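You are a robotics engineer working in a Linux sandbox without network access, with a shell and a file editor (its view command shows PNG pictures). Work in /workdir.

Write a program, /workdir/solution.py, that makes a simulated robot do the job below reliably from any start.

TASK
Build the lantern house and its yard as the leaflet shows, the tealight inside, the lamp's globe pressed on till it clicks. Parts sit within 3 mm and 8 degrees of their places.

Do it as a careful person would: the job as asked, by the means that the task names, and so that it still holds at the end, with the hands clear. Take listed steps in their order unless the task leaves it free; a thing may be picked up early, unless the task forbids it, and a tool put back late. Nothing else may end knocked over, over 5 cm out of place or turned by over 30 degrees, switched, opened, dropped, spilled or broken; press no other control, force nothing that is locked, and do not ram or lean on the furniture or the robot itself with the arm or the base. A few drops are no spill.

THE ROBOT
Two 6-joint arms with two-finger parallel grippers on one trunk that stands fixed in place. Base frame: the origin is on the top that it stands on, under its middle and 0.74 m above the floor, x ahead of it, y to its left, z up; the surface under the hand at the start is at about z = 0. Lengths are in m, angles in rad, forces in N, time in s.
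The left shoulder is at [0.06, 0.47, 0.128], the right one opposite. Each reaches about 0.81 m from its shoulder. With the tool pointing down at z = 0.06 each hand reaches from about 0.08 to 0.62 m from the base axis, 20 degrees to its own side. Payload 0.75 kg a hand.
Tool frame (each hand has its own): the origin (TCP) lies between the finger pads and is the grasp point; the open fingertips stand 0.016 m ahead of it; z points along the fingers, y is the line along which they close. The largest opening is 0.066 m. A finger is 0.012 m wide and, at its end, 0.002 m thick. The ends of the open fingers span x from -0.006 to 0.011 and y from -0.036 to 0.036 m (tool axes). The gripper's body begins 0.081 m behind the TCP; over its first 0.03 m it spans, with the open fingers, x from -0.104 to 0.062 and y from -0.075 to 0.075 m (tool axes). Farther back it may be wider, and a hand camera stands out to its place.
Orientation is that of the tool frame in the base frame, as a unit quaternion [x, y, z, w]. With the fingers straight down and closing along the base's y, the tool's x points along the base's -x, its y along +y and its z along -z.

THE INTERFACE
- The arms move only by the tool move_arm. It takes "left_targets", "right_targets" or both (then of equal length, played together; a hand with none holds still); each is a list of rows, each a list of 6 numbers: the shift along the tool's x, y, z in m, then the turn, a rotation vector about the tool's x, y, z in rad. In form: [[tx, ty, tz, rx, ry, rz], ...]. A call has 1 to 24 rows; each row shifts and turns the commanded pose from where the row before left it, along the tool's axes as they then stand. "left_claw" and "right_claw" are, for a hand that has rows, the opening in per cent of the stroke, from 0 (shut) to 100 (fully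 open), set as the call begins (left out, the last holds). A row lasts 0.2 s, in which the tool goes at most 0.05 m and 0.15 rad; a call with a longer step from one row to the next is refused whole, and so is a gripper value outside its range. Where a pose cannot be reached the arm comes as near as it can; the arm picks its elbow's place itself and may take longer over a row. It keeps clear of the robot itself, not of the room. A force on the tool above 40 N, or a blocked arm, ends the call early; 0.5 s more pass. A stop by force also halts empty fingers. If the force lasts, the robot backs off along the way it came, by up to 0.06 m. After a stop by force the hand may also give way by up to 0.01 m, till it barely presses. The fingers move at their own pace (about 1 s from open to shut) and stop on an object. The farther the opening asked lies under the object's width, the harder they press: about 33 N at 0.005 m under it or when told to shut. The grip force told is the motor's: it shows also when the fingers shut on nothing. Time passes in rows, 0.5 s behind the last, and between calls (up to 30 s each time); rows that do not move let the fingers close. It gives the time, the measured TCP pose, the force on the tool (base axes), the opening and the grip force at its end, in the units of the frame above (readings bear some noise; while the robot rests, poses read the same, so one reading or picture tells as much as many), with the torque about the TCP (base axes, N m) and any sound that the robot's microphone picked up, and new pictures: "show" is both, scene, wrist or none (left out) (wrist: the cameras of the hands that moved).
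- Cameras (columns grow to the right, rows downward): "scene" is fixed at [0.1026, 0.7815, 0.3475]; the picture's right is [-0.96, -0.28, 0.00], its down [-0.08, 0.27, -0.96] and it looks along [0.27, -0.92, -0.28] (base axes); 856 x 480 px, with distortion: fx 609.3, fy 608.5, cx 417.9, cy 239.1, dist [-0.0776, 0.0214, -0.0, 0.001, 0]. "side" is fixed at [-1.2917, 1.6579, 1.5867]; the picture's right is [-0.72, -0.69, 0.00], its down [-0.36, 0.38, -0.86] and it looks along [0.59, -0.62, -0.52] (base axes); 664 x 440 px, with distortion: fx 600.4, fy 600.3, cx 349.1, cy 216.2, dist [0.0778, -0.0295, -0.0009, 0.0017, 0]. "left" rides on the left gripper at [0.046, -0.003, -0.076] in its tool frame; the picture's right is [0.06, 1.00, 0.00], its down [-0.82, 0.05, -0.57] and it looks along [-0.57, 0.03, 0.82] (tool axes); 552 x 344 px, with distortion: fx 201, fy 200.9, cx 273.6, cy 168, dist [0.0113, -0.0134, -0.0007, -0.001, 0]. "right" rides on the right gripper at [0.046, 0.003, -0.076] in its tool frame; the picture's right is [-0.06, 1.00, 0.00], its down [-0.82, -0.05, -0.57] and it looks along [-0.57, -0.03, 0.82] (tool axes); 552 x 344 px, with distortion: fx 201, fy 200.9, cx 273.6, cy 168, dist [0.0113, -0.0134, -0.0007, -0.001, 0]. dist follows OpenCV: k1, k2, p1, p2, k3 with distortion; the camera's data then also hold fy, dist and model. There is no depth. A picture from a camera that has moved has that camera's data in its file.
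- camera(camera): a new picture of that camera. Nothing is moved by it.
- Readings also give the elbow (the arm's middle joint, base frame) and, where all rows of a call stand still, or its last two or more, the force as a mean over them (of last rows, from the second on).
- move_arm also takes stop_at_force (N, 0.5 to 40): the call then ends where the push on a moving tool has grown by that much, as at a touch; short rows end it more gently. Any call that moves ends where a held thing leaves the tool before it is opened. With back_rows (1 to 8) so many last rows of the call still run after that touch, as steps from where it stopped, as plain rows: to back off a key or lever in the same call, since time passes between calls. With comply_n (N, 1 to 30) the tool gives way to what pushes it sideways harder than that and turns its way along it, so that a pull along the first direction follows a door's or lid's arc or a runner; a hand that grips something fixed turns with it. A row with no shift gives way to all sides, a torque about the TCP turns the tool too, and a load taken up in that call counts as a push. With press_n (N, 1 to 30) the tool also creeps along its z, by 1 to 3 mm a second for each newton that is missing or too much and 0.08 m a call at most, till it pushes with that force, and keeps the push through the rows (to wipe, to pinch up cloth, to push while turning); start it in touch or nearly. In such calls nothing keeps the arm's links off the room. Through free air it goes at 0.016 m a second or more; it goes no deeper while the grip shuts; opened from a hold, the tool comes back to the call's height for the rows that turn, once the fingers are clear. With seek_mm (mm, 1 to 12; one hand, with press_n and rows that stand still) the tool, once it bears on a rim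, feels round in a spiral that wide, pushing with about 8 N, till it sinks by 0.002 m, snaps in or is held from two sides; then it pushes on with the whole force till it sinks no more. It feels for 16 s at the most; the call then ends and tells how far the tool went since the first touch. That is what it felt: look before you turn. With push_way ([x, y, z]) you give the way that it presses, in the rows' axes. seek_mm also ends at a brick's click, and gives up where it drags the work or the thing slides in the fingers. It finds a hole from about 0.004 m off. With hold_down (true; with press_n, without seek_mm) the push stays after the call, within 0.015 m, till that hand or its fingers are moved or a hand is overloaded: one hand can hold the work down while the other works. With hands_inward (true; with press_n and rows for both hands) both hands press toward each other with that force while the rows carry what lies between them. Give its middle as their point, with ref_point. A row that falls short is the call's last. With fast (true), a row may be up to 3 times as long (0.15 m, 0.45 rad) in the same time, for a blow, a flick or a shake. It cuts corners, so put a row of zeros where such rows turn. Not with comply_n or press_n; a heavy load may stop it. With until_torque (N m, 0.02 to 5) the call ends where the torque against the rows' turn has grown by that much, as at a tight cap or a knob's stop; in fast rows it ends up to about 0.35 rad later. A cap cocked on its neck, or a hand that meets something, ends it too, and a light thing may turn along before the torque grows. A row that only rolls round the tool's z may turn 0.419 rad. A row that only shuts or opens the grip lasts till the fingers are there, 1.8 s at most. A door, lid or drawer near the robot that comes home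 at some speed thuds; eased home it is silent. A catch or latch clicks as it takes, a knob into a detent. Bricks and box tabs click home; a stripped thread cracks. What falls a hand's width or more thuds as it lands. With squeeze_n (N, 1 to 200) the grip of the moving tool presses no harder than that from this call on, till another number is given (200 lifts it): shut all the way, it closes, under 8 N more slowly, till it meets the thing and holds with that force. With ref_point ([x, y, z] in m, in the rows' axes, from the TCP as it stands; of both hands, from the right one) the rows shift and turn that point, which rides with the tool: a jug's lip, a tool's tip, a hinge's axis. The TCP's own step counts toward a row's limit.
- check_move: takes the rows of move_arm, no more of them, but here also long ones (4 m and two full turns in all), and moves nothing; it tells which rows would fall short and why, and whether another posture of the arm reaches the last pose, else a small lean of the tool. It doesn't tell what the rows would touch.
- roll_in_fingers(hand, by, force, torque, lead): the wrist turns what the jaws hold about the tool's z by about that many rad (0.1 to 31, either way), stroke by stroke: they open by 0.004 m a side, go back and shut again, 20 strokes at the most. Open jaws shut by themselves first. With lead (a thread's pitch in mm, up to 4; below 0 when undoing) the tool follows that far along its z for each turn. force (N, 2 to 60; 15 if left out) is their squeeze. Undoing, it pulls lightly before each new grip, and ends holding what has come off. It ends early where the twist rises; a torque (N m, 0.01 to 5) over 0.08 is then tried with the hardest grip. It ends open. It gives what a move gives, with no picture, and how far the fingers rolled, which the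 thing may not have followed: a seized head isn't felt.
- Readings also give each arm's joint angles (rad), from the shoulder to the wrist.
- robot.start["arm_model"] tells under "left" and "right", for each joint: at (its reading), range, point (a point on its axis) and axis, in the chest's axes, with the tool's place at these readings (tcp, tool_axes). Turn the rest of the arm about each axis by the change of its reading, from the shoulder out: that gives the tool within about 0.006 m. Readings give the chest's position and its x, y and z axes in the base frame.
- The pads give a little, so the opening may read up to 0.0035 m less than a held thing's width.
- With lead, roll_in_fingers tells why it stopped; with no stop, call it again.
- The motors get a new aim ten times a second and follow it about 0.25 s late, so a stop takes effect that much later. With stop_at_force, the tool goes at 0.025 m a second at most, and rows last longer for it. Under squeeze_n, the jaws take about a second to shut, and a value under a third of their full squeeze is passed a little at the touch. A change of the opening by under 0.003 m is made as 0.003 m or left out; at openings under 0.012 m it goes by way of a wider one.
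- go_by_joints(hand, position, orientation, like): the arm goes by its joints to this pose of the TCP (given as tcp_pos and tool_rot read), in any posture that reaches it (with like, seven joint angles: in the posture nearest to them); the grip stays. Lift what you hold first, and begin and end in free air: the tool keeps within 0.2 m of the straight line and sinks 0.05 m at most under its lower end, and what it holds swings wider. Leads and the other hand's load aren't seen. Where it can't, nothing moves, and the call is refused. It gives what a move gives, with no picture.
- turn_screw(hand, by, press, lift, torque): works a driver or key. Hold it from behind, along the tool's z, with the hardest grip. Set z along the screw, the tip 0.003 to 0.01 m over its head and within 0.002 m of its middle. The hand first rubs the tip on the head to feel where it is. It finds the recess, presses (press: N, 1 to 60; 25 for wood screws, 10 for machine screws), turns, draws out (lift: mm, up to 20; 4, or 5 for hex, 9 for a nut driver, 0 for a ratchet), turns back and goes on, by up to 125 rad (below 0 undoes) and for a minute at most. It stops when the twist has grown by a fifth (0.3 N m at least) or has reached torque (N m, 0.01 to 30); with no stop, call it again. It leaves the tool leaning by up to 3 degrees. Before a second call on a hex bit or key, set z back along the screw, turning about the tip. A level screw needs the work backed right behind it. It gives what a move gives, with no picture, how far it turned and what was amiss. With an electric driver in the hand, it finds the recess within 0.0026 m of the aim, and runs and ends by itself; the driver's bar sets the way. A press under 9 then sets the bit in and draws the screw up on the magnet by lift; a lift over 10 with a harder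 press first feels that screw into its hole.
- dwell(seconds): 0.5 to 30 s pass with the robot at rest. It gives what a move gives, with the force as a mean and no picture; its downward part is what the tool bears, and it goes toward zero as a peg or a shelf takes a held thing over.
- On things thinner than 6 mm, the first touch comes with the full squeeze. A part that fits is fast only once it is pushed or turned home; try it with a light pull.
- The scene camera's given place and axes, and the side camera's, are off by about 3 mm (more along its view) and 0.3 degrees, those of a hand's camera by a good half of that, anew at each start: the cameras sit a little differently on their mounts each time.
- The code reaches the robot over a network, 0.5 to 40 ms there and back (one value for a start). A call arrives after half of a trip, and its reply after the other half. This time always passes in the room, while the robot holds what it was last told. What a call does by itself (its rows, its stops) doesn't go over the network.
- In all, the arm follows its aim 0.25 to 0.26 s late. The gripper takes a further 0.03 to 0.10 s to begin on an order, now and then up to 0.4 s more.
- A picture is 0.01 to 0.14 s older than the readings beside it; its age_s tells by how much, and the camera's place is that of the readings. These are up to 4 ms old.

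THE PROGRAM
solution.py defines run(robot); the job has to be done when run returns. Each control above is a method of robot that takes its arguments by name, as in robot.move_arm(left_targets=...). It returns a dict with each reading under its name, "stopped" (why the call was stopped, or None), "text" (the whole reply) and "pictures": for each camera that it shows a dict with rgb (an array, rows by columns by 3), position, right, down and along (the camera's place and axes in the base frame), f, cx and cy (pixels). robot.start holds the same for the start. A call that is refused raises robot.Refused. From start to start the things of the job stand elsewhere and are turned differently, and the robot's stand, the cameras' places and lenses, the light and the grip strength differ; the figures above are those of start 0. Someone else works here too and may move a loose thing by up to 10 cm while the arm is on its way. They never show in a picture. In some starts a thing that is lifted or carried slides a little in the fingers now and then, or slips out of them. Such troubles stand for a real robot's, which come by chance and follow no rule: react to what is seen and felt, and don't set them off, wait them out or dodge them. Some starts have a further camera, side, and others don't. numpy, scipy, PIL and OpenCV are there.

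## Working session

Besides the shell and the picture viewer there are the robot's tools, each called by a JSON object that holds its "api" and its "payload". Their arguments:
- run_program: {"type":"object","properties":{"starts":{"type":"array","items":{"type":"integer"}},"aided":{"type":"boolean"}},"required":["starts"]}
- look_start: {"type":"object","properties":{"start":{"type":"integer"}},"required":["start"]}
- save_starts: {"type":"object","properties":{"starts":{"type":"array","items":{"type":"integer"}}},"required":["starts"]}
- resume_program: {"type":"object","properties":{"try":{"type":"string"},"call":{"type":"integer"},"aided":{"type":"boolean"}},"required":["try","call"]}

Start 0 reads:
t: 0.0
left_tcp_pos: [0.3464, 0.0767, 0.2495]
left_tool_rot: [0.001, 1.0, 0.005, -0.003]
left_wrist_force: [-0.5, 0.8, -0.6]
left_ft_torque: [-0.03, -0.02, 0.01]
left_grip_width: 0.0661
left_grasp_force: 0.1
left_joint angles: [0.941, 0.534, 0.0, 0.719, 0.0, 1.901, 0.939]
left_elbow: [0.18, 0.3052, 0.356]
right_tcp_pos: [0.3429, -0.2403, 0.2613]
right_tool_rot: [-0.001, 1.0, -0.003, -0.004]
right_wrist_force: [-1.3, 0.2, 0.0]
right_ft_torque: [0.0, 0.0, 0.03]
right_grip_width: 0.0661
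right_grasp_force: 0.1
right_joint angles: [0.682, 0.03, 0.0, 1.426, 0.0, 1.698, 0.681]
right_elbow: [0.113, -0.427, 0.4261]
chest position: [0.0002, -0.0001, 0.1278]
chest axes: [[1.0, 0.0, 0.0], [0.0, 1.0, 0.0], [0.0, 0.0, 1.0]]
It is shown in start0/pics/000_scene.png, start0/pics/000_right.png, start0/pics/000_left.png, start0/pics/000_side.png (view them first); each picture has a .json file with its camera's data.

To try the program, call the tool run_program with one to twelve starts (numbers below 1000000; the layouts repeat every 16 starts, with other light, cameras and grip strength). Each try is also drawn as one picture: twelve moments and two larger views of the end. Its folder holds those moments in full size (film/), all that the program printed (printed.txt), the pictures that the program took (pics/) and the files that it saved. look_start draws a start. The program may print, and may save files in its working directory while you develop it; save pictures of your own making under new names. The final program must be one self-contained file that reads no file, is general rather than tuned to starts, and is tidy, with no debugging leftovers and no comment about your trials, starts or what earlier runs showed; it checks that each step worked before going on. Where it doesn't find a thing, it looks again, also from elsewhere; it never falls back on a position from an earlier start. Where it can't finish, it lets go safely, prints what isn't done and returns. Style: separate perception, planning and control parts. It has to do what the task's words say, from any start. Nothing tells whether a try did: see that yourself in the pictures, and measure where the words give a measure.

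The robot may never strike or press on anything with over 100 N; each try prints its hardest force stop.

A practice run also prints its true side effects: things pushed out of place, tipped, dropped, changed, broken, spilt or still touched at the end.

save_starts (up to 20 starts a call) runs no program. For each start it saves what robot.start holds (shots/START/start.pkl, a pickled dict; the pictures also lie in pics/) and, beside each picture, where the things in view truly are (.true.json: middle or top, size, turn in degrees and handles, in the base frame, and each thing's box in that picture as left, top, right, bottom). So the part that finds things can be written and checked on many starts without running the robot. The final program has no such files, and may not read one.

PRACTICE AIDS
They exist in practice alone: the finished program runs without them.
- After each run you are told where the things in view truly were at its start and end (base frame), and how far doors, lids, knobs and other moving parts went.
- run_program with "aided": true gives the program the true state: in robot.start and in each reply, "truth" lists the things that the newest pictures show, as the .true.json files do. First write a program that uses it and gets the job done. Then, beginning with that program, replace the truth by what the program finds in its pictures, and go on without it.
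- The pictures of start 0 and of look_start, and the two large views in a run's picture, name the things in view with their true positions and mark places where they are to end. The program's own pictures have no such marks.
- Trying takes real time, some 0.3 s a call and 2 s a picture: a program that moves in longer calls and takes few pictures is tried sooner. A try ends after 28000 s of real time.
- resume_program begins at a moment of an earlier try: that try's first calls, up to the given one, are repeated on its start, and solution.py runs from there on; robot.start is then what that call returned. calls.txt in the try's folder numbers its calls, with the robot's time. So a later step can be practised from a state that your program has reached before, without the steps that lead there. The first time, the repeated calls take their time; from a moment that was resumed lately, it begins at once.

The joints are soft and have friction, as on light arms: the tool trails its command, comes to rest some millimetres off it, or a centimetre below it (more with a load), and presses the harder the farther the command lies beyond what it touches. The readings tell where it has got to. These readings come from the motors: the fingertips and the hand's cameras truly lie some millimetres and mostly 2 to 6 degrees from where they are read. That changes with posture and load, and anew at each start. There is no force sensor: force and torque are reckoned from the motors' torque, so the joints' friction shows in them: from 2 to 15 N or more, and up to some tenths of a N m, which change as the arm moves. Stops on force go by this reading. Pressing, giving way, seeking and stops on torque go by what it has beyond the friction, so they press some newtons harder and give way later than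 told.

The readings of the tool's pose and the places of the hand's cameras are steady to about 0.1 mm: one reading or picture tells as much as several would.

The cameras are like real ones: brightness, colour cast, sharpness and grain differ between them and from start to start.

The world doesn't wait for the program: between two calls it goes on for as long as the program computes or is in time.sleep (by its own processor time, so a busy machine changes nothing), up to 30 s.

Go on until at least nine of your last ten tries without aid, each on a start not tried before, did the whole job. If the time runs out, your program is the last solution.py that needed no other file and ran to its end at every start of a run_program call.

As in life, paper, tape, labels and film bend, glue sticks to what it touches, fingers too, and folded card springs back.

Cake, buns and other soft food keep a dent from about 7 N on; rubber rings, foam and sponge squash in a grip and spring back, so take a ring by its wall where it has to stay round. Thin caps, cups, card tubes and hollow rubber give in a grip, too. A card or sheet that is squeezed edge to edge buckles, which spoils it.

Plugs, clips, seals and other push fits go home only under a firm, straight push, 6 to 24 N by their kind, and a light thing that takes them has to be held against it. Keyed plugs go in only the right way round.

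```bash
cd /workdir; ls -laR . | head -60; nproc; free -g; python3 -c "import cv2, scipy, numpy, sys; print(cv2.__version__, scipy.__version__, numpy.__version__, sys.version)"; pip list 2>/dev/null
```

```text
.:
total 16
drwxr-xr-x  4 agent agent 4096 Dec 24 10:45 .
drwxr-xr-x 22 root  root  4096 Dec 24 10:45 ..
drwxr-xr-x  2 agent agent 4096 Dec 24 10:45 pics
drwxr-xr-x  3 agent agent 4096 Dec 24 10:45 start0

./pics:
total 8
drwxr-xr-x 2 agent agent 4096 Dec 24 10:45 .
drwxr-xr-x 4 agent agent 4096 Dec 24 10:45 ..

./start0:
total 12
drwxr-xr-x 3 agent agent 4096 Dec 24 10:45 .
drwxr-xr-x 4 agent agent 4096 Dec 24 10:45 ..
drwxr-xr-x 2 agent agent 4096 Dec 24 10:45 pics

./start0/pics:
total 1532
drwxr-xr-x 2 agent agent   4096 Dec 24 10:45 .
drwxr-xr-x 3 agent agent   4096 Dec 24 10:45 ..
-rw-r--r-- 1 agent agent    275 Jan  1  1970 000_left.json
-rw-r--r-- 1 agent agent 272731 Jan  1  1970 000_left.png
-rw-r--r-- 1 agent agent    277 Jan  1  1970 000_right.json
-rw-r--r-- 1 agent agent 246653 Jan  1  1970 000_right.png
-rw-r--r-- 1 agent agent    272 Jan  1  1970 000_scene.json
-rw-r--r-- 1 agent agent 587827 Jan  1  1970 000_scene.png
-rw-r--r-- 1 agent agent    275 Jan  1  1970 000_side.json
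-rw-r--r-- 1 agent agent 427849 Jan  1  1970 000_side.png
2
               total        used        free      shared  buff/cache   available
Mem:               3           0           3           0           0           3
Swap:              0           0           0
4.12.0 1.16.1 2.3.5 3.13.15 (main, Aug  5 2026, 12:25:43) [GCC 15.3.0]
```

View /workdir/start0/pics/000_scene.png

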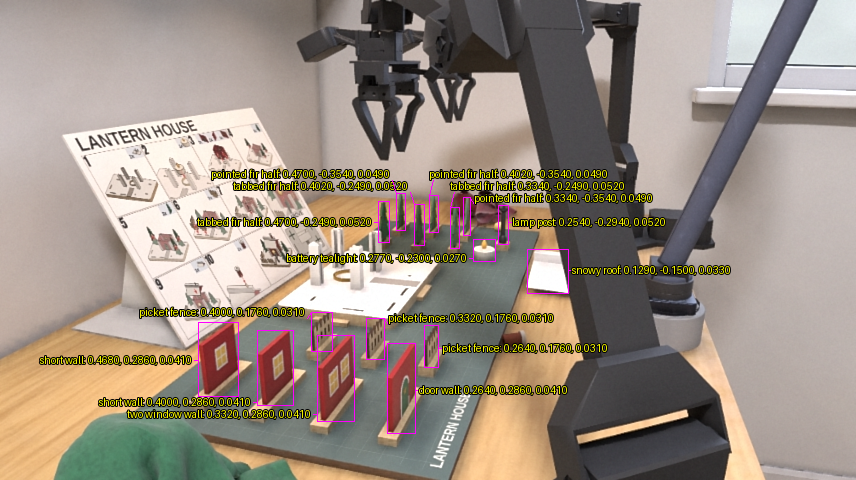

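View /workdir/start0/pics/000_right.png

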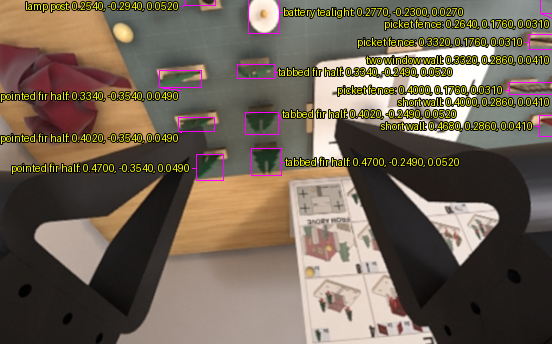

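View /workdir/start0/pics/000_left.png

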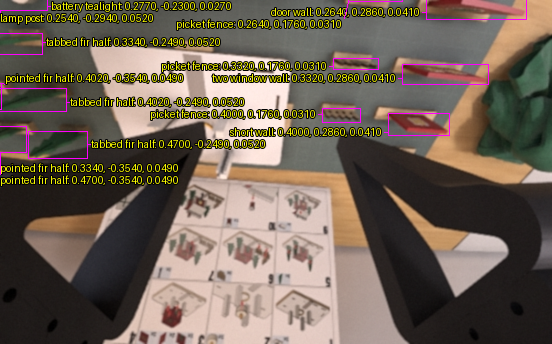

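View /workdir/start0/pics/000_side.png

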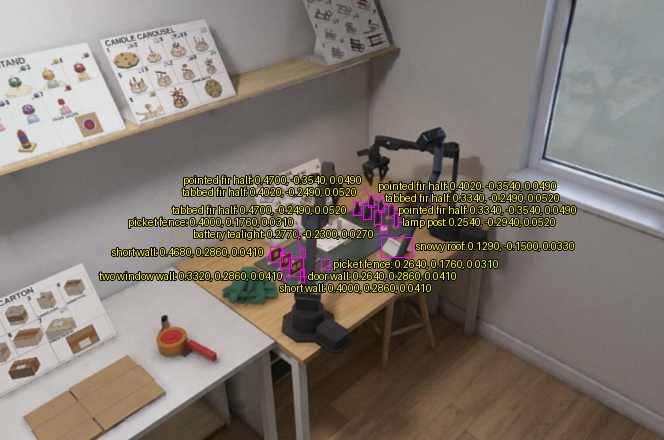

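{"api": "save_starts", "payload": {"starts": [0,1,2,3,4,5,6,7,8,9,10,11,12,13,14,15]}}

```text
shots/0: start.pkl, pics/000_scene.true.json, pics/000_right.true.json, pics/000_left.true.json, pics/000_side.true.json
shots/1: start.pkl, pics/000_scene.true.json, pics/000_right.true.json, pics/000_left.true.json, pics/000_side.true.json
shots/2: start.pkl, pics/000_scene.true.json, pics/000_right.true.json, pics/000_left.true.json, pics/000_side.true.json
shots/3: start.pkl, pics/000_scene.true.json, pics/000_right.true.json, pics/000_left.true.json, pics/000_side.true.json
shots/4: start.pkl, pics/000_scene.true.json, pics/000_right.true.json, pics/000_left.true.json, pics/000_side.true.json
shots/5: start.pkl, pics/000_scene.true.json, pics/000_right.true.json, pics/000_left.true.json, pics/000_side.true.json
shots/6: start.pkl, pics/000_scene.true.json, pics/000_right.true.json, pics/000_left.true.json, pics/000_side.true.json
shots/7: start.pkl, pics/000_scene.true.json, pics/000_right.true.json, pics/000_left.true.json, pics/000_side.true.json
shots/8: start.pkl, pics/000_scene.true.json, pics/000_right.true.json, pics/000_left.true.json, pics/000_side.true.json
shots/9: start.pkl, pics/000_scene.true.json, pics/000_right.true.json, pics/000_left.true.json, pics/000_side.true.json
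shots/10: start.pkl, pics/000_scene.true.json, pics/000_right.true.json, pics/000_left.true.json, pics/000_side.true.json
shots/11: start.pkl, pics/000_scene.true.json, pics/000_right.true.json, pics/000_left.true.json, pics/000_side.true.json
shots/12: start.pkl, pics/000_scene.true.json, pics/000_right.true.json, pics/000_left.true.json, pics/000_side.true.json
shots/13: start.pkl, pics/000_scene.true.json, pics/000_right.true.json, pics/000_left.true.json, pics/000_side.true.json
shots/14: start.pkl, pics/000_scene.true.json, pics/000_right.true.json, pics/000_left.true.json, pics/000_side.true.json
shots/15: start.pkl, pics/000_scene.true.json, pics/000_right.true.json, pics/000_left.true.json, pics/000_side.true.json
```

```bash
cd /workdir; cat start0/pics/*.json; ls -R shots | head -40
```

```text
{"position": [0.3006, 0.0732, 0.3259], "right": [-0.0567, 0.9983, 0.0117], "down": [0.8206, 0.04, 0.5701], "along": [0.5686, 0.0419, -0.8215], "f": 201.0, "cx": 273.6, "cy": 168.0, "fy": 200.9, "dist": [0.0113, -0.0134, -0.0007, -0.001, 0], "model": "radial", "age_s": 0.024}{"position": [0.2968, -0.2369, 0.3374], "right": [0.0589, 0.9983, -0.0059], "down": [0.8204, -0.045, 0.57], "along": [0.5689, -0.0385, -0.8215], "f": 201.0, "cx": 273.6, "cy": 168.0, "fy": 200.9, "dist": [0.0113, -0.0134, -0.0007, -0.001, 0], "model": "radial", "age_s": 0.039}{"position": [0.1026, 0.7815, 0.3475], "right": [-0.9601, -0.2796, 0.0], "down": [-0.0797, 0.2736, -0.9585], "along": [0.268, -0.9203, -0.285], "f": 609.3, "cx": 417.9, "cy": 239.1, "fy": 608.5, "dist": [-0.0776, 0.0214, -0.0, 0.001, 0], "model": "radial", "age_s": 0.083}{"position": [-1.2917, 1.6579, 1.5867], "right": [-0.7238, -0.69, 0.0], "down": [-0.3577, 0.3753, -0.8551], "along": [0.59, -0.6189, -0.5185], "f": 600.4, "cx":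 349.1, "cy": 216.2, "fy": 600.3, "dist": [0.0778, -0.0295, -0.0009, 0.0017, 0], "model": "radial", "age_s": 0.087}shots:
0
1
10
11
12
13
14
15
2
3
4
5
6
7
8
9

shots/0:
pics
start.pkl

shots/0/pics:
000_left.json
000_left.png
000_left.true.json
000_right.json
000_right.png
000_right.true.json
000_scene.json
000_scene.png
000_scene.true.json
000_side.json
000_side.png
000_side.true.json

shots/1:
pics
start.pkl
```

```bash
cd /workdir; cat shots/0/pics/000_scene.true.json; echo; python3 -c "
import pickle, numpy as np
d=pickle.load(open('shots/0/start.pkl','rb'))
for k,v in d.items():
    if k=='pictures':
        for c,p in v.items():
            print(c,{a:(b if a!='rgb' else b.shape) for a,b in p.items()})
    else: print(k,v)
"
```

```text
{"time_s": 0.0, "things": [{"name": "battery tealight", "centre": [0.277, -0.23, 0.027], "size": [0.038, 0.038, 0.035], "yaw": -68.0, "tilt": 0, "foot_top_z": [0.009, 0.044], "box": [473, 239, 495, 261]}, {"name": "door wall", "centre": [0.264, 0.286, 0.041], "size": [0.073, 0.005, 0.064], "yaw": -90.0, "tilt": 0, "foot_top_z": [0.009, 0.073], "box": [387, 343, 415, 433]}, {"name": "two window wall", "centre": [0.332, 0.286, 0.041], "size": [0.073, 0.005, 0.064], "yaw": -90.0, "tilt": 0, "foot_top_z": [0.009, 0.073], "box": [317, 335, 354, 421]}, {"name": "short wall", "centre": [0.4, 0.286, 0.041], "size": [0.057, 0.005, 0.064], "yaw": -90.0, "tilt": 0, "foot_top_z": [0.009, 0.073], "box": [257, 330, 293, 405]}, {"name": "short wall", "centre": [0.468, 0.286, 0.041], "size": [0.057, 0.005, 0.064], "yaw": -90.0, "tilt": 0, "foot_top_z": [0.009, 0.073], "box": [198, 322, 238, 396]}, {"name": "picket fence", "centre": [0.264, 0.176, 0.031], "size": [0.048, 0.004, 0.042], "yaw": -90.0, "tilt": 0, "foot_top_z": [0.01, 0.052], "box":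 [424, 325, 438, 367]}, {"name": "picket fence", "centre": [0.332, 0.176, 0.031], "size": [0.048, 0.004, 0.042], "yaw": -90.0, "tilt": 0, "foot_top_z": [0.01, 0.052], "box": [366, 318, 384, 359]}, {"name": "picket fence", "centre": [0.4, 0.176, 0.031], "size": [0.048, 0.004, 0.042], "yaw": -90.0, "tilt": 0, "foot_top_z": [0.01, 0.052], "box": [311, 312, 332, 351]}, {"name": "tabbed fir half", "centre": [0.334, -0.249, 0.052], "size": [0.052, 0.004, 0.085], "yaw": -90.0, "tilt": 0, "foot_top_z": [0.009, 0.094], "box": [450, 207, 459, 248]}, {"name": "pointed fir half", "centre": [0.334, -0.354, 0.049], "size": [0.052, 0.004, 0.08], "yaw": -90.0, "tilt": 0, "foot_top_z": [0.009, 0.089], "box": [463, 197, 470, 235]}, {"name": "tabbed fir half", "centre": [0.402, -0.249, 0.052], "size": [0.052, 0.004, 0.085], "yaw": -90.0, "tilt": 0, "foot_top_z": [0.009, 0.094], "box": [414, 204, 424, 245]}, {"name": "pointed fir half", "centre": [0.402, -0.354, 0.049], "size": [0.052, 0.004, 0.08], "yaw": -90.0, "tilt": 0, "foot_top_z": [0.009, 0.089], "box": [429, 195, 438, 232]}, {"name": "tabbed fir half", "centre": [0.47, -0.249, 0.052], "size": [0.052, 0.004, 0.085], "yaw": -90.0, "tilt": 0, "foot_top_z": [0.009, 0.094], "box": [378, 201, 389, 242]}, {"name": "pointed fir half", "centre": [0.47, -0.354, 0.049], "size": [0.052, 0.004, 0.08], "yaw": -90.0, "tilt": 0, "foot_top_z": [0.009, 0.089], "box": [396, 193, 405, 230]}, {"name": "lamp post", "centre": [0.254, -0.294, 0.052], "size": [0.015, 0.015, 0.083], "yaw": -90.0, "tilt": 0, "foot_top_z": [0.01, 0.093], "box": [498, 205, 508, 244]}, {"name": "snowy roof", "centre": [0.129, -0.15, 0.033], "size": [0.108, 0.094, 0.066], "yaw": 173.0, "tilt": 0, "foot_top_z": [0.0, 0.066], "box": [527, 249, 568, 293]}]}
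stopped None
text t: 0.0
left_tcp_pos: [0.3464, 0.0767, 0.2495]
left_tool_rot: [0.001, 1.0, 0.005, -0.003]
left_wrist_force: [-0.5, 0.8, -0.6]
left_ft_torque: [-0.03, -0.02, 0.01]
left_grip_width: 0.0661
left_grasp_force: 0.1
left_joint angles: [0.941, 0.534, 0.0, 0.719, 0.0, 1.901, 0.939]
left_elbow: [0.18, 0.3052, 0.356]
right_tcp_pos: [0.3429, -0.2403, 0.2613]
right_tool_rot: [-0.001, 1.0, -0.003, -0.004]
right_wrist_force: [-1.3, 0.2, 0.0]
right_ft_torque: [0.0, 0.0, 0.03]
right_grip_width: 0.0661
right_grasp_force: 0.1
right_joint angles: [0.682, 0.03, 0.0, 1.426, 0.0, 1.698, 0.681]
right_elbow: [0.113, -0.427, 0.4261]
chest position: [0.0002, -0.0001, 0.1278]
chest axes: [[1.0, 0.0, 0.0], [0.0, 1.0, 0.0], [0.0, 0.0, 1.0]]
t 0.0
left_tcp_pos [0.3464, 0.0767, 0.2495]
left_tool_rot [0.001, 1.0, 0.005, -0.003]
left_wrist_force [-0.5, 0.8, -0.6]
left_ft_torque [-0.03, -0.02, 0.01]
left_grip_width 0.0661
left_grasp_force 0.1
left_joint angles [0.941, 0.534, 0.0, 0.719, 0.0, 1.901, 0.939]
left_elbow [0.18, 0.3052, 0.356]
right_tcp_pos [0.3429, -0.2403, 0.2613]
right_tool_rot [-0.001, 1.0, -0.003, -0.004]
right_wrist_force [-1.3, 0.2, 0.0]
right_ft_torque [0.0, 0.0, 0.03]
right_grip_width 0.0661
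right_grasp_force 0.1
right_joint angles [0.682, 0.03, 0.0, 1.426, 0.0, 1.698, 0.681]
right_elbow [0.113, -0.427, 0.4261]
chest position [0.0002, -0.0001, 0.1278]
chest axes [[1.0, 0.0, 0.0], [0.0, 1.0, 0.0], [0.0, 0.0, 1.0]]
scene {'position': array([0.1026, 0.7815, 0.3475]), 'right': array([-0.9601, -0.2796,  0.    ]), 'down': array([-0.0797,  0.2736, -0.9585]), 'along': array([ 0.268 , -0.9203, -0.285 ]), 'f': 609.3, 'cx': 417.9, 'cy': 239.1, 'fy': 608.5, 'dist': array([-0.0776,  0.0214, -0.    ,  0.001 ,  0.    ]), 'model': 'radial', 'age_s': 0.083, 'rgb': (480, 856, 3)}
right {'position': array([ 0.2968, -0.2369,  0.3374]), 'right': array([ 0.0589,  0.9983, -0.0059]), 'down': array([ 0.8204, -0.045 ,  0.57  ]), 'along': array([ 0.5689, -0.0385, -0.8215]), 'f': 201.0, 'cx': 273.6, 'cy': 168.0, 'fy': 200.9, 'dist': array([ 0.0113, -0.0134, -0.0007, -0.001 ,  0.    ]), 'model': 'radial', 'age_s': 0.039, 'rgb': (344, 552, 3)}
left {'position': array([0.3006, 0.0732, 0.3259]), 'right': array([-0.0567,  0.9983,  0.0117]), 'down': array([0.8206, 0.04  , 0.5701]), 'along': array([ 0.5686,  0.0419, -0.8215]), 'f': 201.0, 'cx': 273.6, 'cy': 168.0, 'fy': 200.9, 'dist': array([ 0.0113, -0.0134, -0.0007, -0.001 ,  0.    ]), 'model': 'radial', 'age_s': 0.024, 'rgb': (344, 552, 3)}
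side {'position': array([-1.2917,  1.6579,  1.5867]), 'right': array([-0.7238, -0.69  ,  0.    ]), 'down': array([-0.3577,  0.3753, -0.8551]), 'along': array([ 0.59  , -0.6189, -0.5185]), 'f': 600.4, 'cx': 349.1, 'cy': 216.2, 'fy': 600.3, 'dist': array([ 0.0778, -0.0295, -0.0009,  0.0017,  0.    ]), 'model': 'radial', 'age_s': 0.087, 'rgb': (440, 664, 3)}
arm_model {'left': {'at': [0.94161, 0.53442, 0.0, 0.71995, 0.00052, 1.90014, 0.93881], 'range': [[-3.05433, 3.05433], [-1.81514, 1.22173], [0.0, 0.0], [0.03491, 3.10669], [-3.05433, 3.05433], [-1.8326, 2.19911], [-3.05433, 3.05433]], 'point': [[0.06, 0.47, -0.048], [0.06, 0.47, 0.0], [0.06, 0.47, 0.0], [0.1801, 0.305, 0.2279], [0.292, 0.1513, 0.2901], [0.3479, 0.0745, 0.3212], [0.3471, 0.0756, 0.2165]], 'axis': [[0.0, 0.0, -1.0], [0.8085, 0.5885, 0.0], [0.0, 0.0, 0.0], [0.8085, 0.5885, 0.0], [-0.5593, 0.7683, -0.3111], [0.8086, 0.5884, -0.0004], [0.008, -0.0103, 0.9999]], 'slides': [False, False, False, False, False, False, False], 'tcp': [0.3464, 0.0766, 0.1215], 'tool_axes': [[-1.0, 0.002, 0.0072], [0.0021, 0.9999, 0.0103], [-0.0072, 0.0103, -0.9999]]}, 'right': {'at': [0.68225, 0.02915, 0.0, 1.42524, -0.00035, 1.69751, 0.67981], 'range': [[-3.05433, 3.05433], [-1.81514, 1.22173], [0.0, 0.0], [0.03491, 3.10669], [-3.05433, 3.05433], [-1.8326, 2.19911], [-3.05433, 3.05433]], 'point': [[0.06, -0.47, -0.048], [0.06, -0.47, 0.0], [0.06, -0.47, 0.0], [0.113, -0.4269, 0.2982], [0.2672, -0.3017, 0.3214], [0.3443, -0.2391, 0.333], [0.3435, -0.2398, 0.2282]], 'axis': [[0.0, 0.0, 1.0], [-0.6305, 0.7762, 0.0], [0.0, 0.0, 0.0], [-0.6305, 0.7762, 0.0], [0.7709, 0.6263, 0.1161], [-0.6305, 0.7762, -0.0003], [-0.0078, -0.0067, -0.9999]], 'slides': [False, False, False, False, False, False, False], 'tcp': [0.3428, -0.2404, 0.1333], 'tool_axes':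 [[-1.0, -0.0015, 0.007], [-0.0016, 1.0, -0.0067], [-0.007, -0.0067, -1.0]]}}
```

```bash
cd /workdir; mkdir -p v; python3 -c "
import cv2, numpy as np
for g in range(4):
    ims=[cv2.imread(f'shots/{i}/pics/000_scene.png') for i in range(4*g,4*g+4)]
    print([i.shape for i in ims])
    cv2.imwrite(f'v/scene{g}.png',np.vstack([np.hstack(ims[:2]),np.hstack(ims[2:])]))
"
```

```text
[(480, 856, 3), (480, 856, 3), (480, 856, 3), (480, 856, 3)]
[(480, 856, 3), (480, 856, 3), (480, 856, 3), (480, 856, 3)]
[(480, 856, 3), (480, 856, 3), (480, 856, 3), (480, 856, 3)]
[(480, 856, 3), (480, 856, 3), (480, 856, 3), (480, 856, 3)]
```

View /workdir/v/scene0.png

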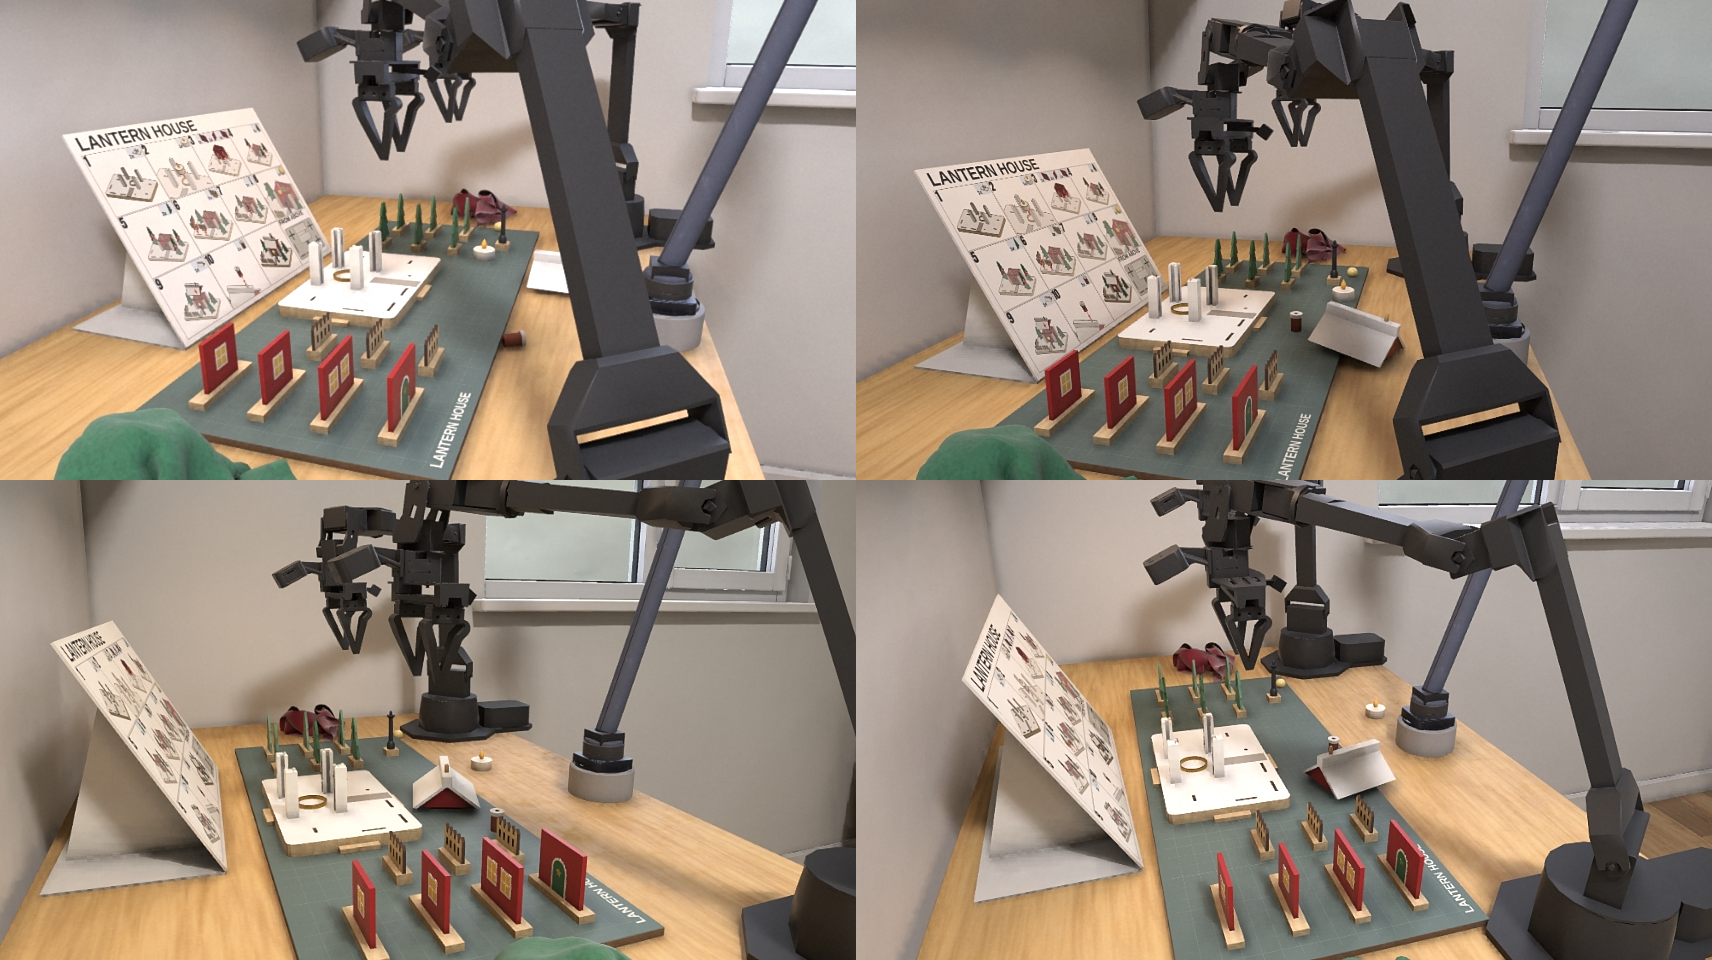

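View /workdir/v/scene1.png

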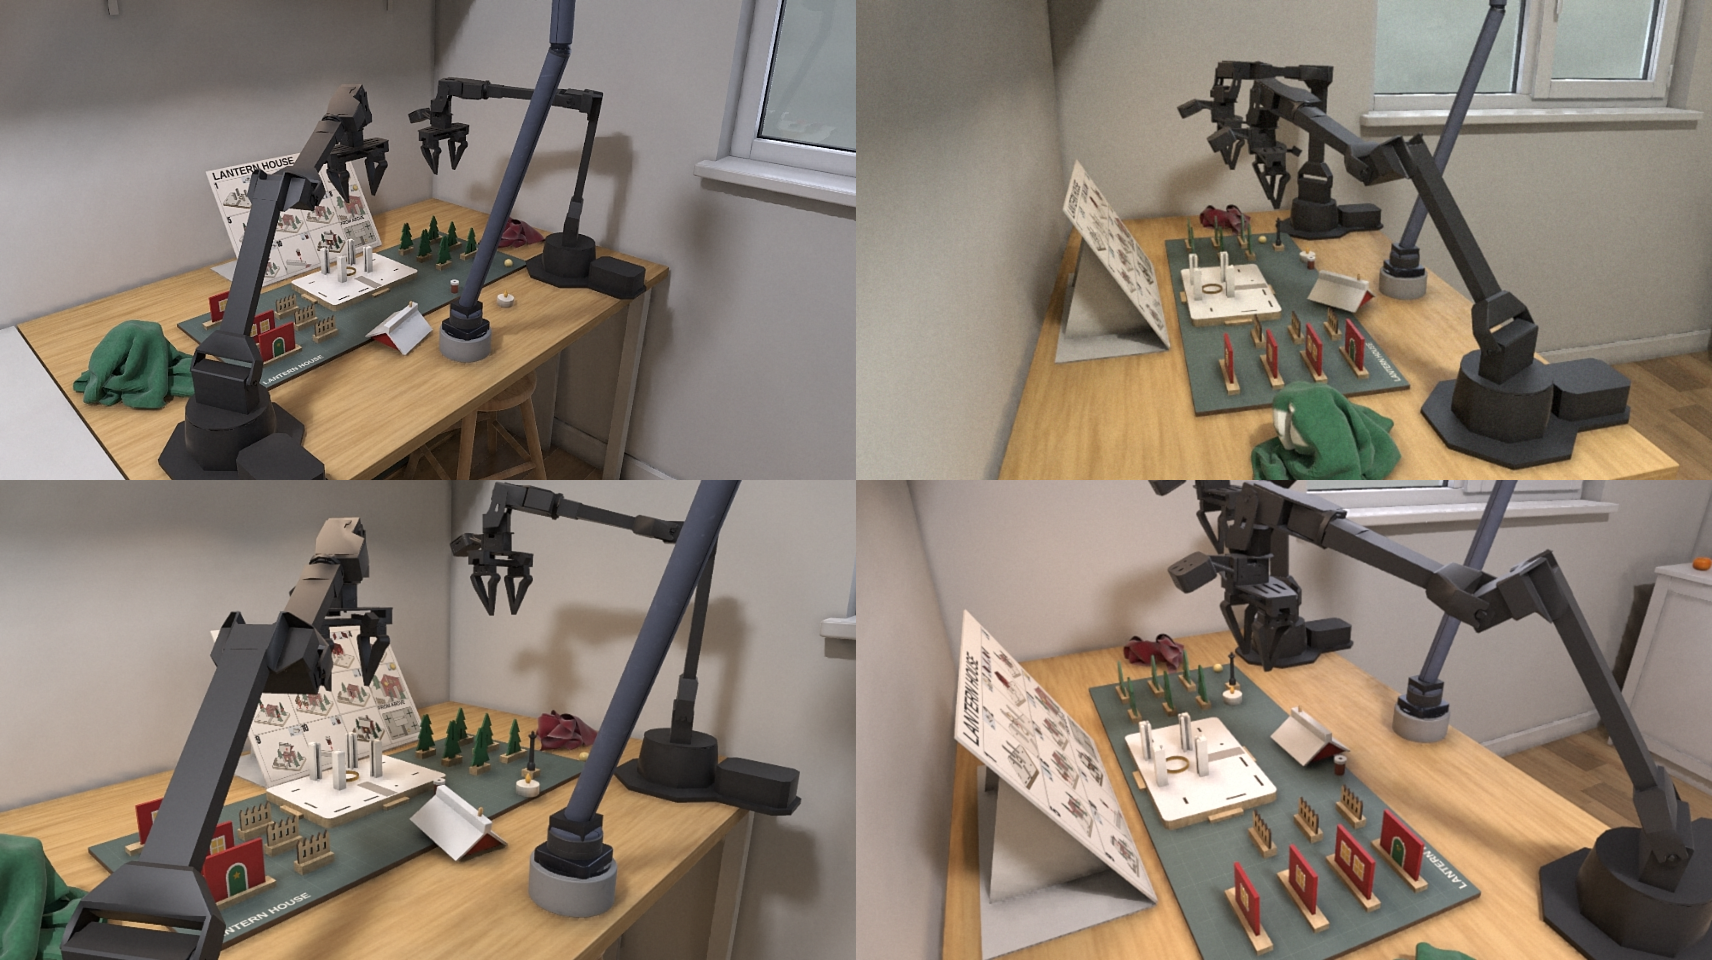

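```bash
cd /workdir; python3 -c "
import json,glob,pickle
for i in range(16):
    seen={}
    for c in ['scene','left','right','side']:
        try: d=json.load(open(f'shots/{i}/pics/000_{c}.true.json'))
        except: continue
        for t in d['things']:
            seen[(t['name'],tuple(t['centre']))]=t
    s=pickle.load(open(f'shots/{i}/start.pkl','rb'))
    print('---',i,s['left_tcp_pos'],s['right_tcp_pos'],s['pictures']['scene']['position'], s['chest position'], s['arm_model']['left']['point'][1])
    print('; '.join(f\"{k[0][:9]} {k[1][0]:.3f},{k[1][1]:.3f},{int(t['yaw'])}\" for k,t in seen.items()))
"
```

```text
--- 0 [0.3464, 0.0767, 0.2495] [0.3429, -0.2403, 0.2613] [0.1026 0.7815 0.3475] [0.0002, -0.0001, 0.1278] [0.06, 0.47, 0.0]
battery t 0.277,-0.230,-68; door wall 0.264,0.286,-90; two windo 0.332,0.286,-90; short wal 0.400,0.286,-90; short wal 0.468,0.286,-90; picket fe 0.264,0.176,-90; picket fe 0.332,0.176,-90; picket fe 0.400,0.176,-90; tabbed fi 0.334,-0.249,-90; pointed f 0.334,-0.354,-90; tabbed fi 0.402,-0.249,-90; pointed f 0.402,-0.354,-90; tabbed fi 0.470,-0.249,-90; pointed f 0.470,-0.354,-90; lamp post 0.254,-0.294,-90; snowy roo 0.129,-0.150,173
--- 1 [0.3457, 0.0784, 0.2238] [0.3076, -0.1761, 0.2882] [0.1098 0.8187 0.3306] [-0.0001, 0.0, 0.128] [0.06, 0.47, 0.0]
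battery t 0.225,-0.200,-103; door wall 0.264,0.286,-90; two windo 0.332,0.286,-90; short wal 0.400,0.286,-90; short wal 0.468,0.286,-90; picket fe 0.264,0.176,-90; picket fe 0.332,0.176,-90; picket fe 0.400,0.176,-90; tabbed fi 0.334,-0.249,-90; pointed f 0.334,-0.354,-90; tabbed fi 0.402,-0.249,-90; pointed f 0.402,-0.354,-90; tabbed fi 0.470,-0.249,-90; pointed f 0.470,-0.354,-90; lamp post 0.254,-0.294,-90; snowy roo 0.175,0.017,160
--- 2 [0.3404, 0.0983, 0.2243] [0.3477, -0.2328, 0.226] [0.5967 0.7611 0.3177] [0.0001, 0.0, 0.1282] [0.06, 0.47, 0.0]
battery t 0.120,-0.183,74; door wall 0.264,0.286,-90; two windo 0.332,0.286,-90; short wal 0.400,0.286,-90; short wal 0.468,0.286,-90; picket fe 0.264,0.176,-90; picket fe 0.332,0.176,-90; picket fe 0.400,0.176,-90; tabbed fi 0.335,-0.249,-90; pointed f 0.334,-0.354,-90; tabbed fi 0.403,-0.249,-90; pointed f 0.402,-0.354,-90; tabbed fi 0.471,-0.249,-90; pointed f 0.470,-0.354,-90; lamp post 0.254,-0.294,-90; snowy roo 0.257,-0.028,70
--- 3 [0.3422, 0.0921, 0.2247] [0.3067, -0.1773, 0.2813] [0.4967 0.8175 0.4554] [0.0001, 0.0001, 0.1278] [0.06, 0.47, 0.0]
battery t 0.031,-0.140,52; door wall 0.214,0.336,-90; two windo 0.282,0.336,-90; short wal 0.350,0.336,-90; short wal 0.418,0.336,-90; picket fe 0.214,0.226,-90; picket fe 0.282,0.226,-90; picket fe 0.350,0.226,-90; tabbed fi 0.285,-0.199,-90; pointed f 0.284,-0.304,-90; tabbed fi 0.353,-0.199,-90; pointed f 0.352,-0.304,-90; tabbed fi 0.421,-0.199,-90; pointed f 0.420,-0.304,-90; lamp post 0.204,-0.244,-90; snowy roo 0.183,0.095,16
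--- 4 [0.2898, 0.0264, 0.2647] [0.3565, -0.3239, 0.2467] [-0.6582  0.8016  0.6269] [0.0, -0.0, 0.128] [0.06, 0.47, 0.0]
battery t 0.061,-0.210,71; door wall 0.214,0.286,-90; two windo 0.282,0.286,-90; short wal 0.350,0.286,-90; short wal 0.418,0.286,-90; picket fe 0.214,0.176,-90; picket fe 0.282,0.176,-90; picket fe 0.350,0.176,-90; tabbed fi 0.284,-0.249,-90; pointed f 0.284,-0.354,-90; tabbed fi 0.352,-0.249,-90; pointed f 0.352,-0.354,-90; tabbed fi 0.420,-0.249,-90; pointed f 0.420,-0.354,-90; lamp post 0.204,-0.294,-90; snowy roo 0.117,0.062,-76
--- 5 [0.2901, 0.0079, 0.2238] [0.3332, -0.2533, 0.2493] [0.531  1.1097 0.5103] [0.0, 0.0001, 0.128] [0.06, 0.47, 0.0]
battery t 0.155,-0.200,-162; door wall 0.214,0.286,-90; two windo 0.282,0.286,-90; short wal 0.350,0.286,-90; short wal 0.418,0.286,-90; picket fe 0.214,0.176,-90; picket fe 0.282,0.176,-90; picket fe 0.350,0.176,-90; tabbed fi 0.285,-0.249,-90; pointed f 0.284,-0.354,-90; tabbed fi 0.353,-0.249,-90; pointed f 0.352,-0.354,-90; tabbed fi 0.421,-0.249,-90; pointed f 0.420,-0.354,-90; lamp post 0.204,-0.294,-90; snowy roo 0.150,0.043,131
--- 6 [0.3535, 0.0334, 0.2234] [0.3656, -0.3402, 0.3006] [-0.3189  0.5889  0.3832] [0.0001, 0.0001, 0.1282] [0.06, 0.47, 0.0]
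battery t 0.211,-0.220,-66; door wall 0.264,0.286,-90; two windo 0.332,0.286,-90; short wal 0.400,0.286,-90; short wal 0.468,0.286,-90; picket fe 0.264,0.176,-90; picket fe 0.332,0.176,-90; picket fe 0.400,0.176,-90; tabbed fi 0.334,-0.249,-90; pointed f 0.334,-0.354,-90; tabbed fi 0.402,-0.249,-90; pointed f 0.402,-0.354,-90; tabbed fi 0.470,-0.249,-90; pointed f 0.470,-0.354,-90; lamp post 0.254,-0.294,-90; snowy roo 0.185,-0.018,169
--- 7 [0.3515, 0.0468, 0.2232] [0.2933, -0.199, 0.3158] [0.6323 0.6936 0.496 ] [-0.0002, -0.0, 0.1279] [0.06, 0.47, 0.0]
battery t 0.276,-0.240,-108; door wall 0.264,0.286,-90; two windo 0.332,0.286,-90; short wal 0.400,0.286,-90; short wal 0.468,0.286,-90; picket fe 0.264,0.176,-90; picket fe 0.332,0.176,-90; picket fe 0.400,0.176,-90; tabbed fi 0.335,-0.249,-90; pointed f 0.334,-0.354,-90; tabbed fi 0.403,-0.249,-90; pointed f 0.402,-0.354,-90; tabbed fi 0.471,-0.249,-90; pointed f 0.470,-0.354,-90; lamp post 0.254,-0.294,-90; snowy roo 0.223,-0.017,-86
--- 8 [0.3445, 0.0827, 0.2237] [0.277, -0.2216, 0.3108] [0.6258 0.726  0.4284] [-0.0, 0.0, 0.128] [0.06, 0.47, 0.0]
battery t 0.225,-0.197,50; door wall 0.264,0.286,-90; two windo 0.332,0.286,-90; short wal 0.400,0.286,-90; short wal 0.468,0.286,-90; picket fe 0.264,0.176,-90; picket fe 0.332,0.176,-90; picket fe 0.400,0.176,-90; tabbed fi 0.335,-0.249,-90; pointed f 0.334,-0.354,-90; tabbed fi 0.403,-0.249,-90; pointed f 0.402,-0.354,-90; tabbed fi 0.471,-0.249,-90; pointed f 0.470,-0.354,-90; lamp post 0.254,-0.294,-90; snowy roo 0.250,0.042,47
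--- 9 [0.3435, 0.0884, 0.224] [0.2921, -0.2004, 0.29] [-0.2398  0.5987  0.4373] [-0.0002, 0.0, 0.1278] [0.06, 0.47, 0.0]
battery t 0.268,-0.219,-77; door wall 0.264,0.286,-90; two windo 0.332,0.286,-90; short wal 0.400,0.286,-90; short wal 0.468,0.286,-90; picket fe 0.264,0.176,-90; picket fe 0.332,0.176,-90; picket fe 0.400,0.176,-90; tabbed fi 0.335,-0.249,-90; pointed f 0.334,-0.354,-90; tabbed fi 0.403,-0.249,-90; pointed f 0.402,-0.354,-90; tabbed fi 0.471,-0.249,-90; pointed f 0.470,-0.354,-90; lamp post 0.254,-0.294,-90; snowy roo 0.241,0.016,-17
--- 10 [0.3496, 0.0597, 0.224] [0.4193, -0.3703, 0.2266] [0.4235 0.8039 0.3847] [-0.0, 0.0002, 0.1282] [0.06, 0.47, 0.0]
battery t 0.217,-0.206,-117; door wall 0.264,0.286,-90; two windo 0.332,0.286,-90; short wal 0.400,0.286,-90; short wal 0.468,0.286,-90; picket fe 0.264,0.176,-90; picket fe 0.332,0.176,-90; picket fe 0.400,0.176,-90; tabbed fi 0.334,-0.249,-90; pointed f 0.334,-0.354,-90; tabbed fi 0.402,-0.249,-90; pointed f 0.402,-0.354,-90; tabbed fi 0.470,-0.249,-90; pointed f 0.470,-0.354,-90; lamp post 0.254,-0.294,-90; snowy roo 0.192,0.070,-29
--- 11 [0.3446, 0.0835, 0.225] [0.3643, -0.2056, 0.2256] [0.6234 0.7551 0.3935] [-0.0, 0.0001, 0.128] [0.06, 0.47, 0.0]
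battery t 0.139,-0.189,-63; door wall 0.214,0.336,-90; two windo 0.282,0.336,-90; short wal 0.350,0.336,-90; short wal 0.418,0.336,-90; picket fe 0.214,0.226,-90; picket fe 0.282,0.226,-90; picket fe 0.350,0.226,-90; tabbed fi 0.284,-0.199,-90; pointed f 0.284,-0.304,-90; tabbed fi 0.352,-0.199,-90; pointed f 0.352,-0.304,-90; tabbed fi 0.420,-0.199,-90; pointed f 0.420,-0.304,-90; lamp post 0.204,-0.244,-90; snowy roo 0.197,0.022,93
--- 12 [0.3465, 0.0764, 0.2239] [0.2784, -0.2188, 0.3047] [0.3021 0.8034 0.3973] [0.0001, 0.0, 0.1281] [0.06, 0.47, 0.0]
battery t 0.280,-0.177,-26; door wall 0.264,0.286,-90; two windo 0.332,0.286,-90; short wal 0.400,0.286,-90; short wal 0.468,0.286,-90; picket fe 0.264,0.176,-90; picket fe 0.332,0.176,-90; picket fe 0.400,0.176,-90; tabbed fi 0.334,-0.249,-90; pointed f 0.334,-0.354,-90; tabbed fi 0.402,-0.249,-90; pointed f 0.402,-0.354,-90; tabbed fi 0.470,-0.249,-90; pointed f 0.470,-0.354,-90; lamp post 0.254,-0.294,-90; snowy roo 0.166,-0.108,179
--- 13 [0.3416, 0.0946, 0.2245] [0.3505, -0.2274, 0.2263] [0.1973 0.787  0.421 ] [0.0001, -0.0001, 0.1279] [0.06, 0.47, 0.0]
battery t 0.270,-0.189,152; door wall 0.264,0.286,-90; two windo 0.332,0.286,-90; short wal 0.400,0.286,-90; short wal 0.468,0.286,-90; picket fe 0.264,0.176,-90; picket fe 0.332,0.176,-90; picket fe 0.400,0.176,-90; tabbed fi 0.334,-0.249,-90; pointed f 0.334,-0.354,-90; tabbed fi 0.402,-0.249,-90; pointed f 0.402,-0.354,-90; tabbed fi 0.470,-0.249,-90; pointed f 0.470,-0.354,-90; lamp post 0.254,-0.294,-90; snowy roo 0.175,-0.065,-137
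--- 14 [0.3962, 0.4708, 0.2759] [0.2756, -0.3685, 0.2804] [0.1405 0.9121 0.4869] [-0.0, 0.0001, 0.1281] [0.06, 0.47, 0.0]
battery t 0.189,-0.287,85; door wall 0.264,0.236,-90; two windo 0.332,0.236,-90; short wal 0.400,0.236,-90; short wal 0.468,0.236,-90; picket fe 0.264,0.126,-90; picket fe 0.332,0.126,-90; picket fe 0.400,0.126,-90; tabbed fi 0.334,-0.299,-90; pointed f 0.334,-0.404,-90; tabbed fi 0.402,-0.299,-90; pointed f 0.402,-0.404,-90; tabbed fi 0.470,-0.299,-90; pointed f 0.470,-0.404,-90; lamp post 0.254,-0.344,-90; snowy roo 0.167,0.002,58
--- 15 [0.3526, 0.033, 0.2226] [0.3194, -0.2707, 0.3023] [-0.3216  0.5295  0.3184] [-0.0, -0.0, 0.128] [0.06, 0.47, 0.0]
battery t 0.241,-0.280,-112; door wall 0.264,0.236,-90; two windo 0.332,0.236,-90; short wal 0.400,0.236,-90; short wal 0.468,0.236,-90; picket fe 0.264,0.126,-90; picket fe 0.332,0.126,-90; picket fe 0.400,0.126,-90; tabbed fi 0.335,-0.299,-90; pointed f 0.334,-0.404,-90; tabbed fi 0.403,-0.299,-90; pointed f 0.402,-0.404,-90; tabbed fi 0.471,-0.299,-90; pointed f 0.470,-0.404,-90; lamp post 0.254,-0.344,-90; snowy roo 0.237,-0.021,111
```

```bash
cd /workdir; python3 -c "
import cv2, numpy as np
a=cv2.imread('shots/0/pics/000_scene.png')[95:360,50:340]
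b=cv2.imread('shots/1/pics/000_scene.png')[135:400,45:335]
cv2.imwrite('v/a.png',np.hstack([cv2.resize(x,None,fx=3,fy=3,interpolation=cv2.INTER_CUBIC) for x in (a,b)]))
"
```

```text
(no output)
```

View /workdir/v/a.png

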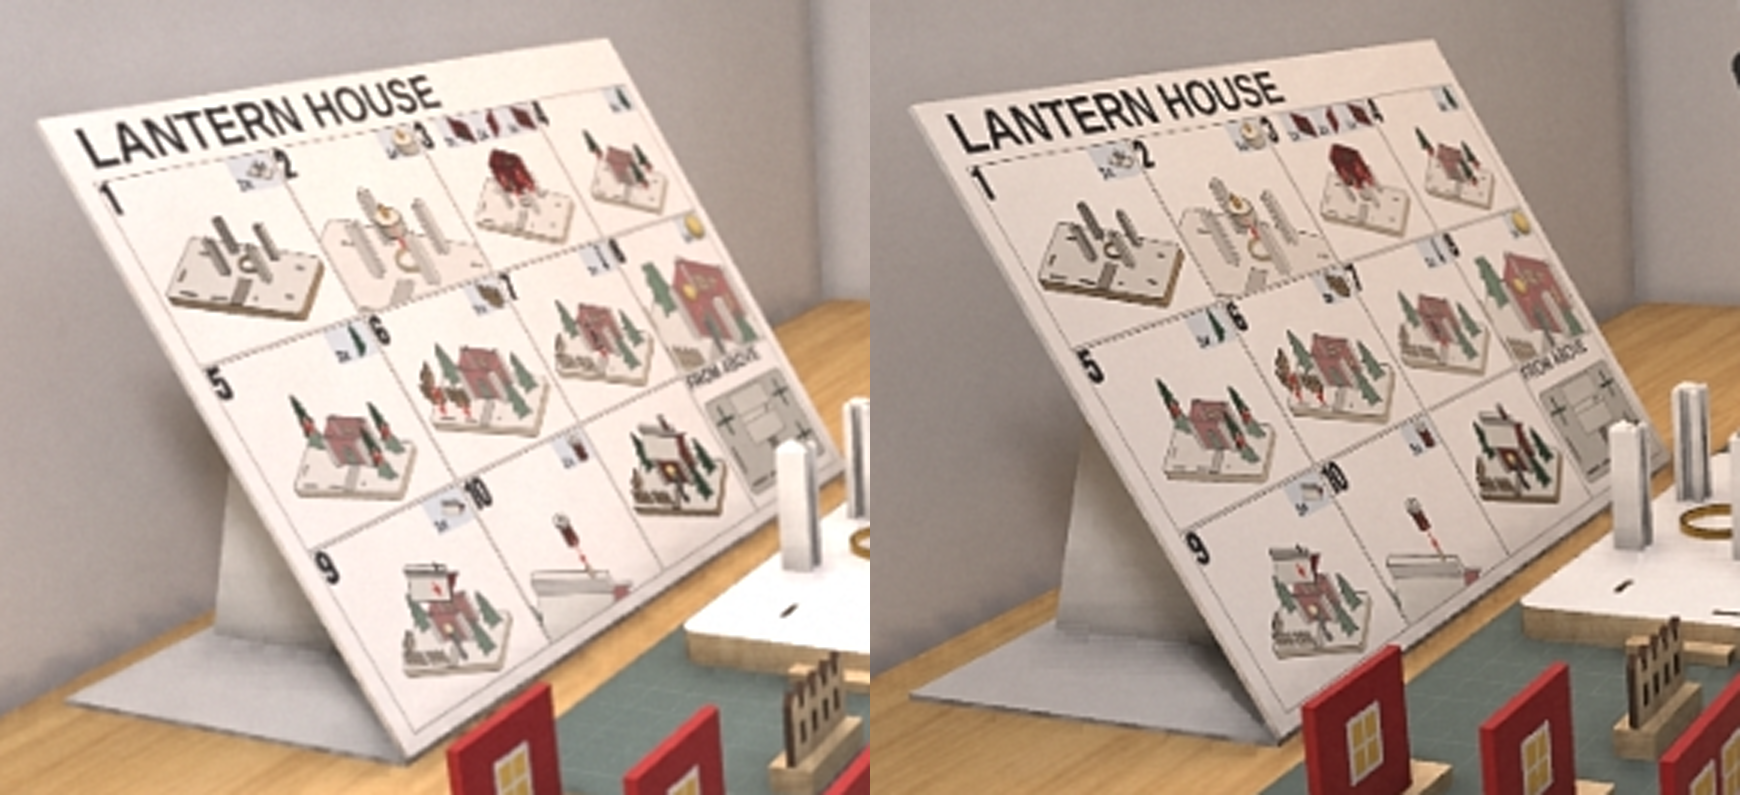

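```bash
cd /workdir; cat > solution.py <<'EOF'
import os, sys, pickle, time
import numpy as np
from scipy.spatial.transform import Rotation as Rot

DOWN = np.diag([-1., 1., -1.])
def tool(yaw=0., pitch=0.):
    return Rot.from_euler('z', yaw, degrees=True).as_matrix() @ Rot.from_euler('y', -pitch, degrees=True).as_matrix() @ DOWN

class Arm:
    def __init__(s, robot, side):
        s.robot, s.side = robot, side
        s.r = robot.start
        s.p = np.array(s.r[side+'_tcp_pos']); s.R = Rot.from_quat(s.r[side+'_tool_rot']).as_matrix()
    def go(s, p, R, show=None, still=0, **kw):
        p = np.array(p, float)
        rv = Rot.from_matrix(s.R.T @ R).as_rotvec()
        n = max(1, int(np.ceil(max(np.linalg.norm(p - s.p)/0.04, np.linalg.norm(rv)/0.13))))
        rows = []; Rc = s.R
        for i in range(n):
            rows.append(list(Rc.T @ (p - s.p)/n) + list(rv/n))
            Rc = Rc @ Rot.from_rotvec(rv/n).as_matrix()
        rows += [[0]*6]*still
        a = {s.side+'_targets': [[float(x) for x in r] for r in rows]}
        if show: a['show'] = show
        s.r = s.robot.move_arm(**a, **kw)
        s.p, s.R = p, R
        m = np.array(s.r[s.side+'_tcp_pos']); Rm = Rot.from_quat(s.r[s.side+'_tool_rot']).as_matrix()
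        print(s.side, p, 'err', np.round((m-p)*1000,1), np.round(np.degrees(Rot.from_matrix(Rm @ R.T).as_rotvec()),2), s.r['stopped'], s.r[s.side+'_wrist_force'], s.r['t'])
        return s.r

def run(robot):
    print(os.getcwd(), os.listdir('.'), os.path.exists('/workdir/shots'), [a for a in dir(robot) if not a.startswith('_')])
    print(robot.start.get('truth'))
    L, R = Arm(robot,'left'), Arm(robot,'right')
    t0=time.time()
    R.go([0.25,-0.3,0.25], tool())
    for z,x in ((0.20,0.63),(0.15,0.585),(0.11,0.54)):
        for y in (0.10,0.0,-0.09):
            r = L.go([x-0.05,y,z+0.03], tool(0,25), show='wrist')
    print(r['text']); print(r.get('truth'))
    print(time.time()-t0)
    L.go([0.35,0,0.2], tool(0,0))
    L.go([0.40,0,0.14], tool(0,-30), show='both')
    L.go([0.36,0,0.12], tool(0,0), show='both')
    L.go([0.2,0,0.2], tool(0,-20), show='both')
    print(time.time()-t0)
EOF
```

```text
(no output)
```

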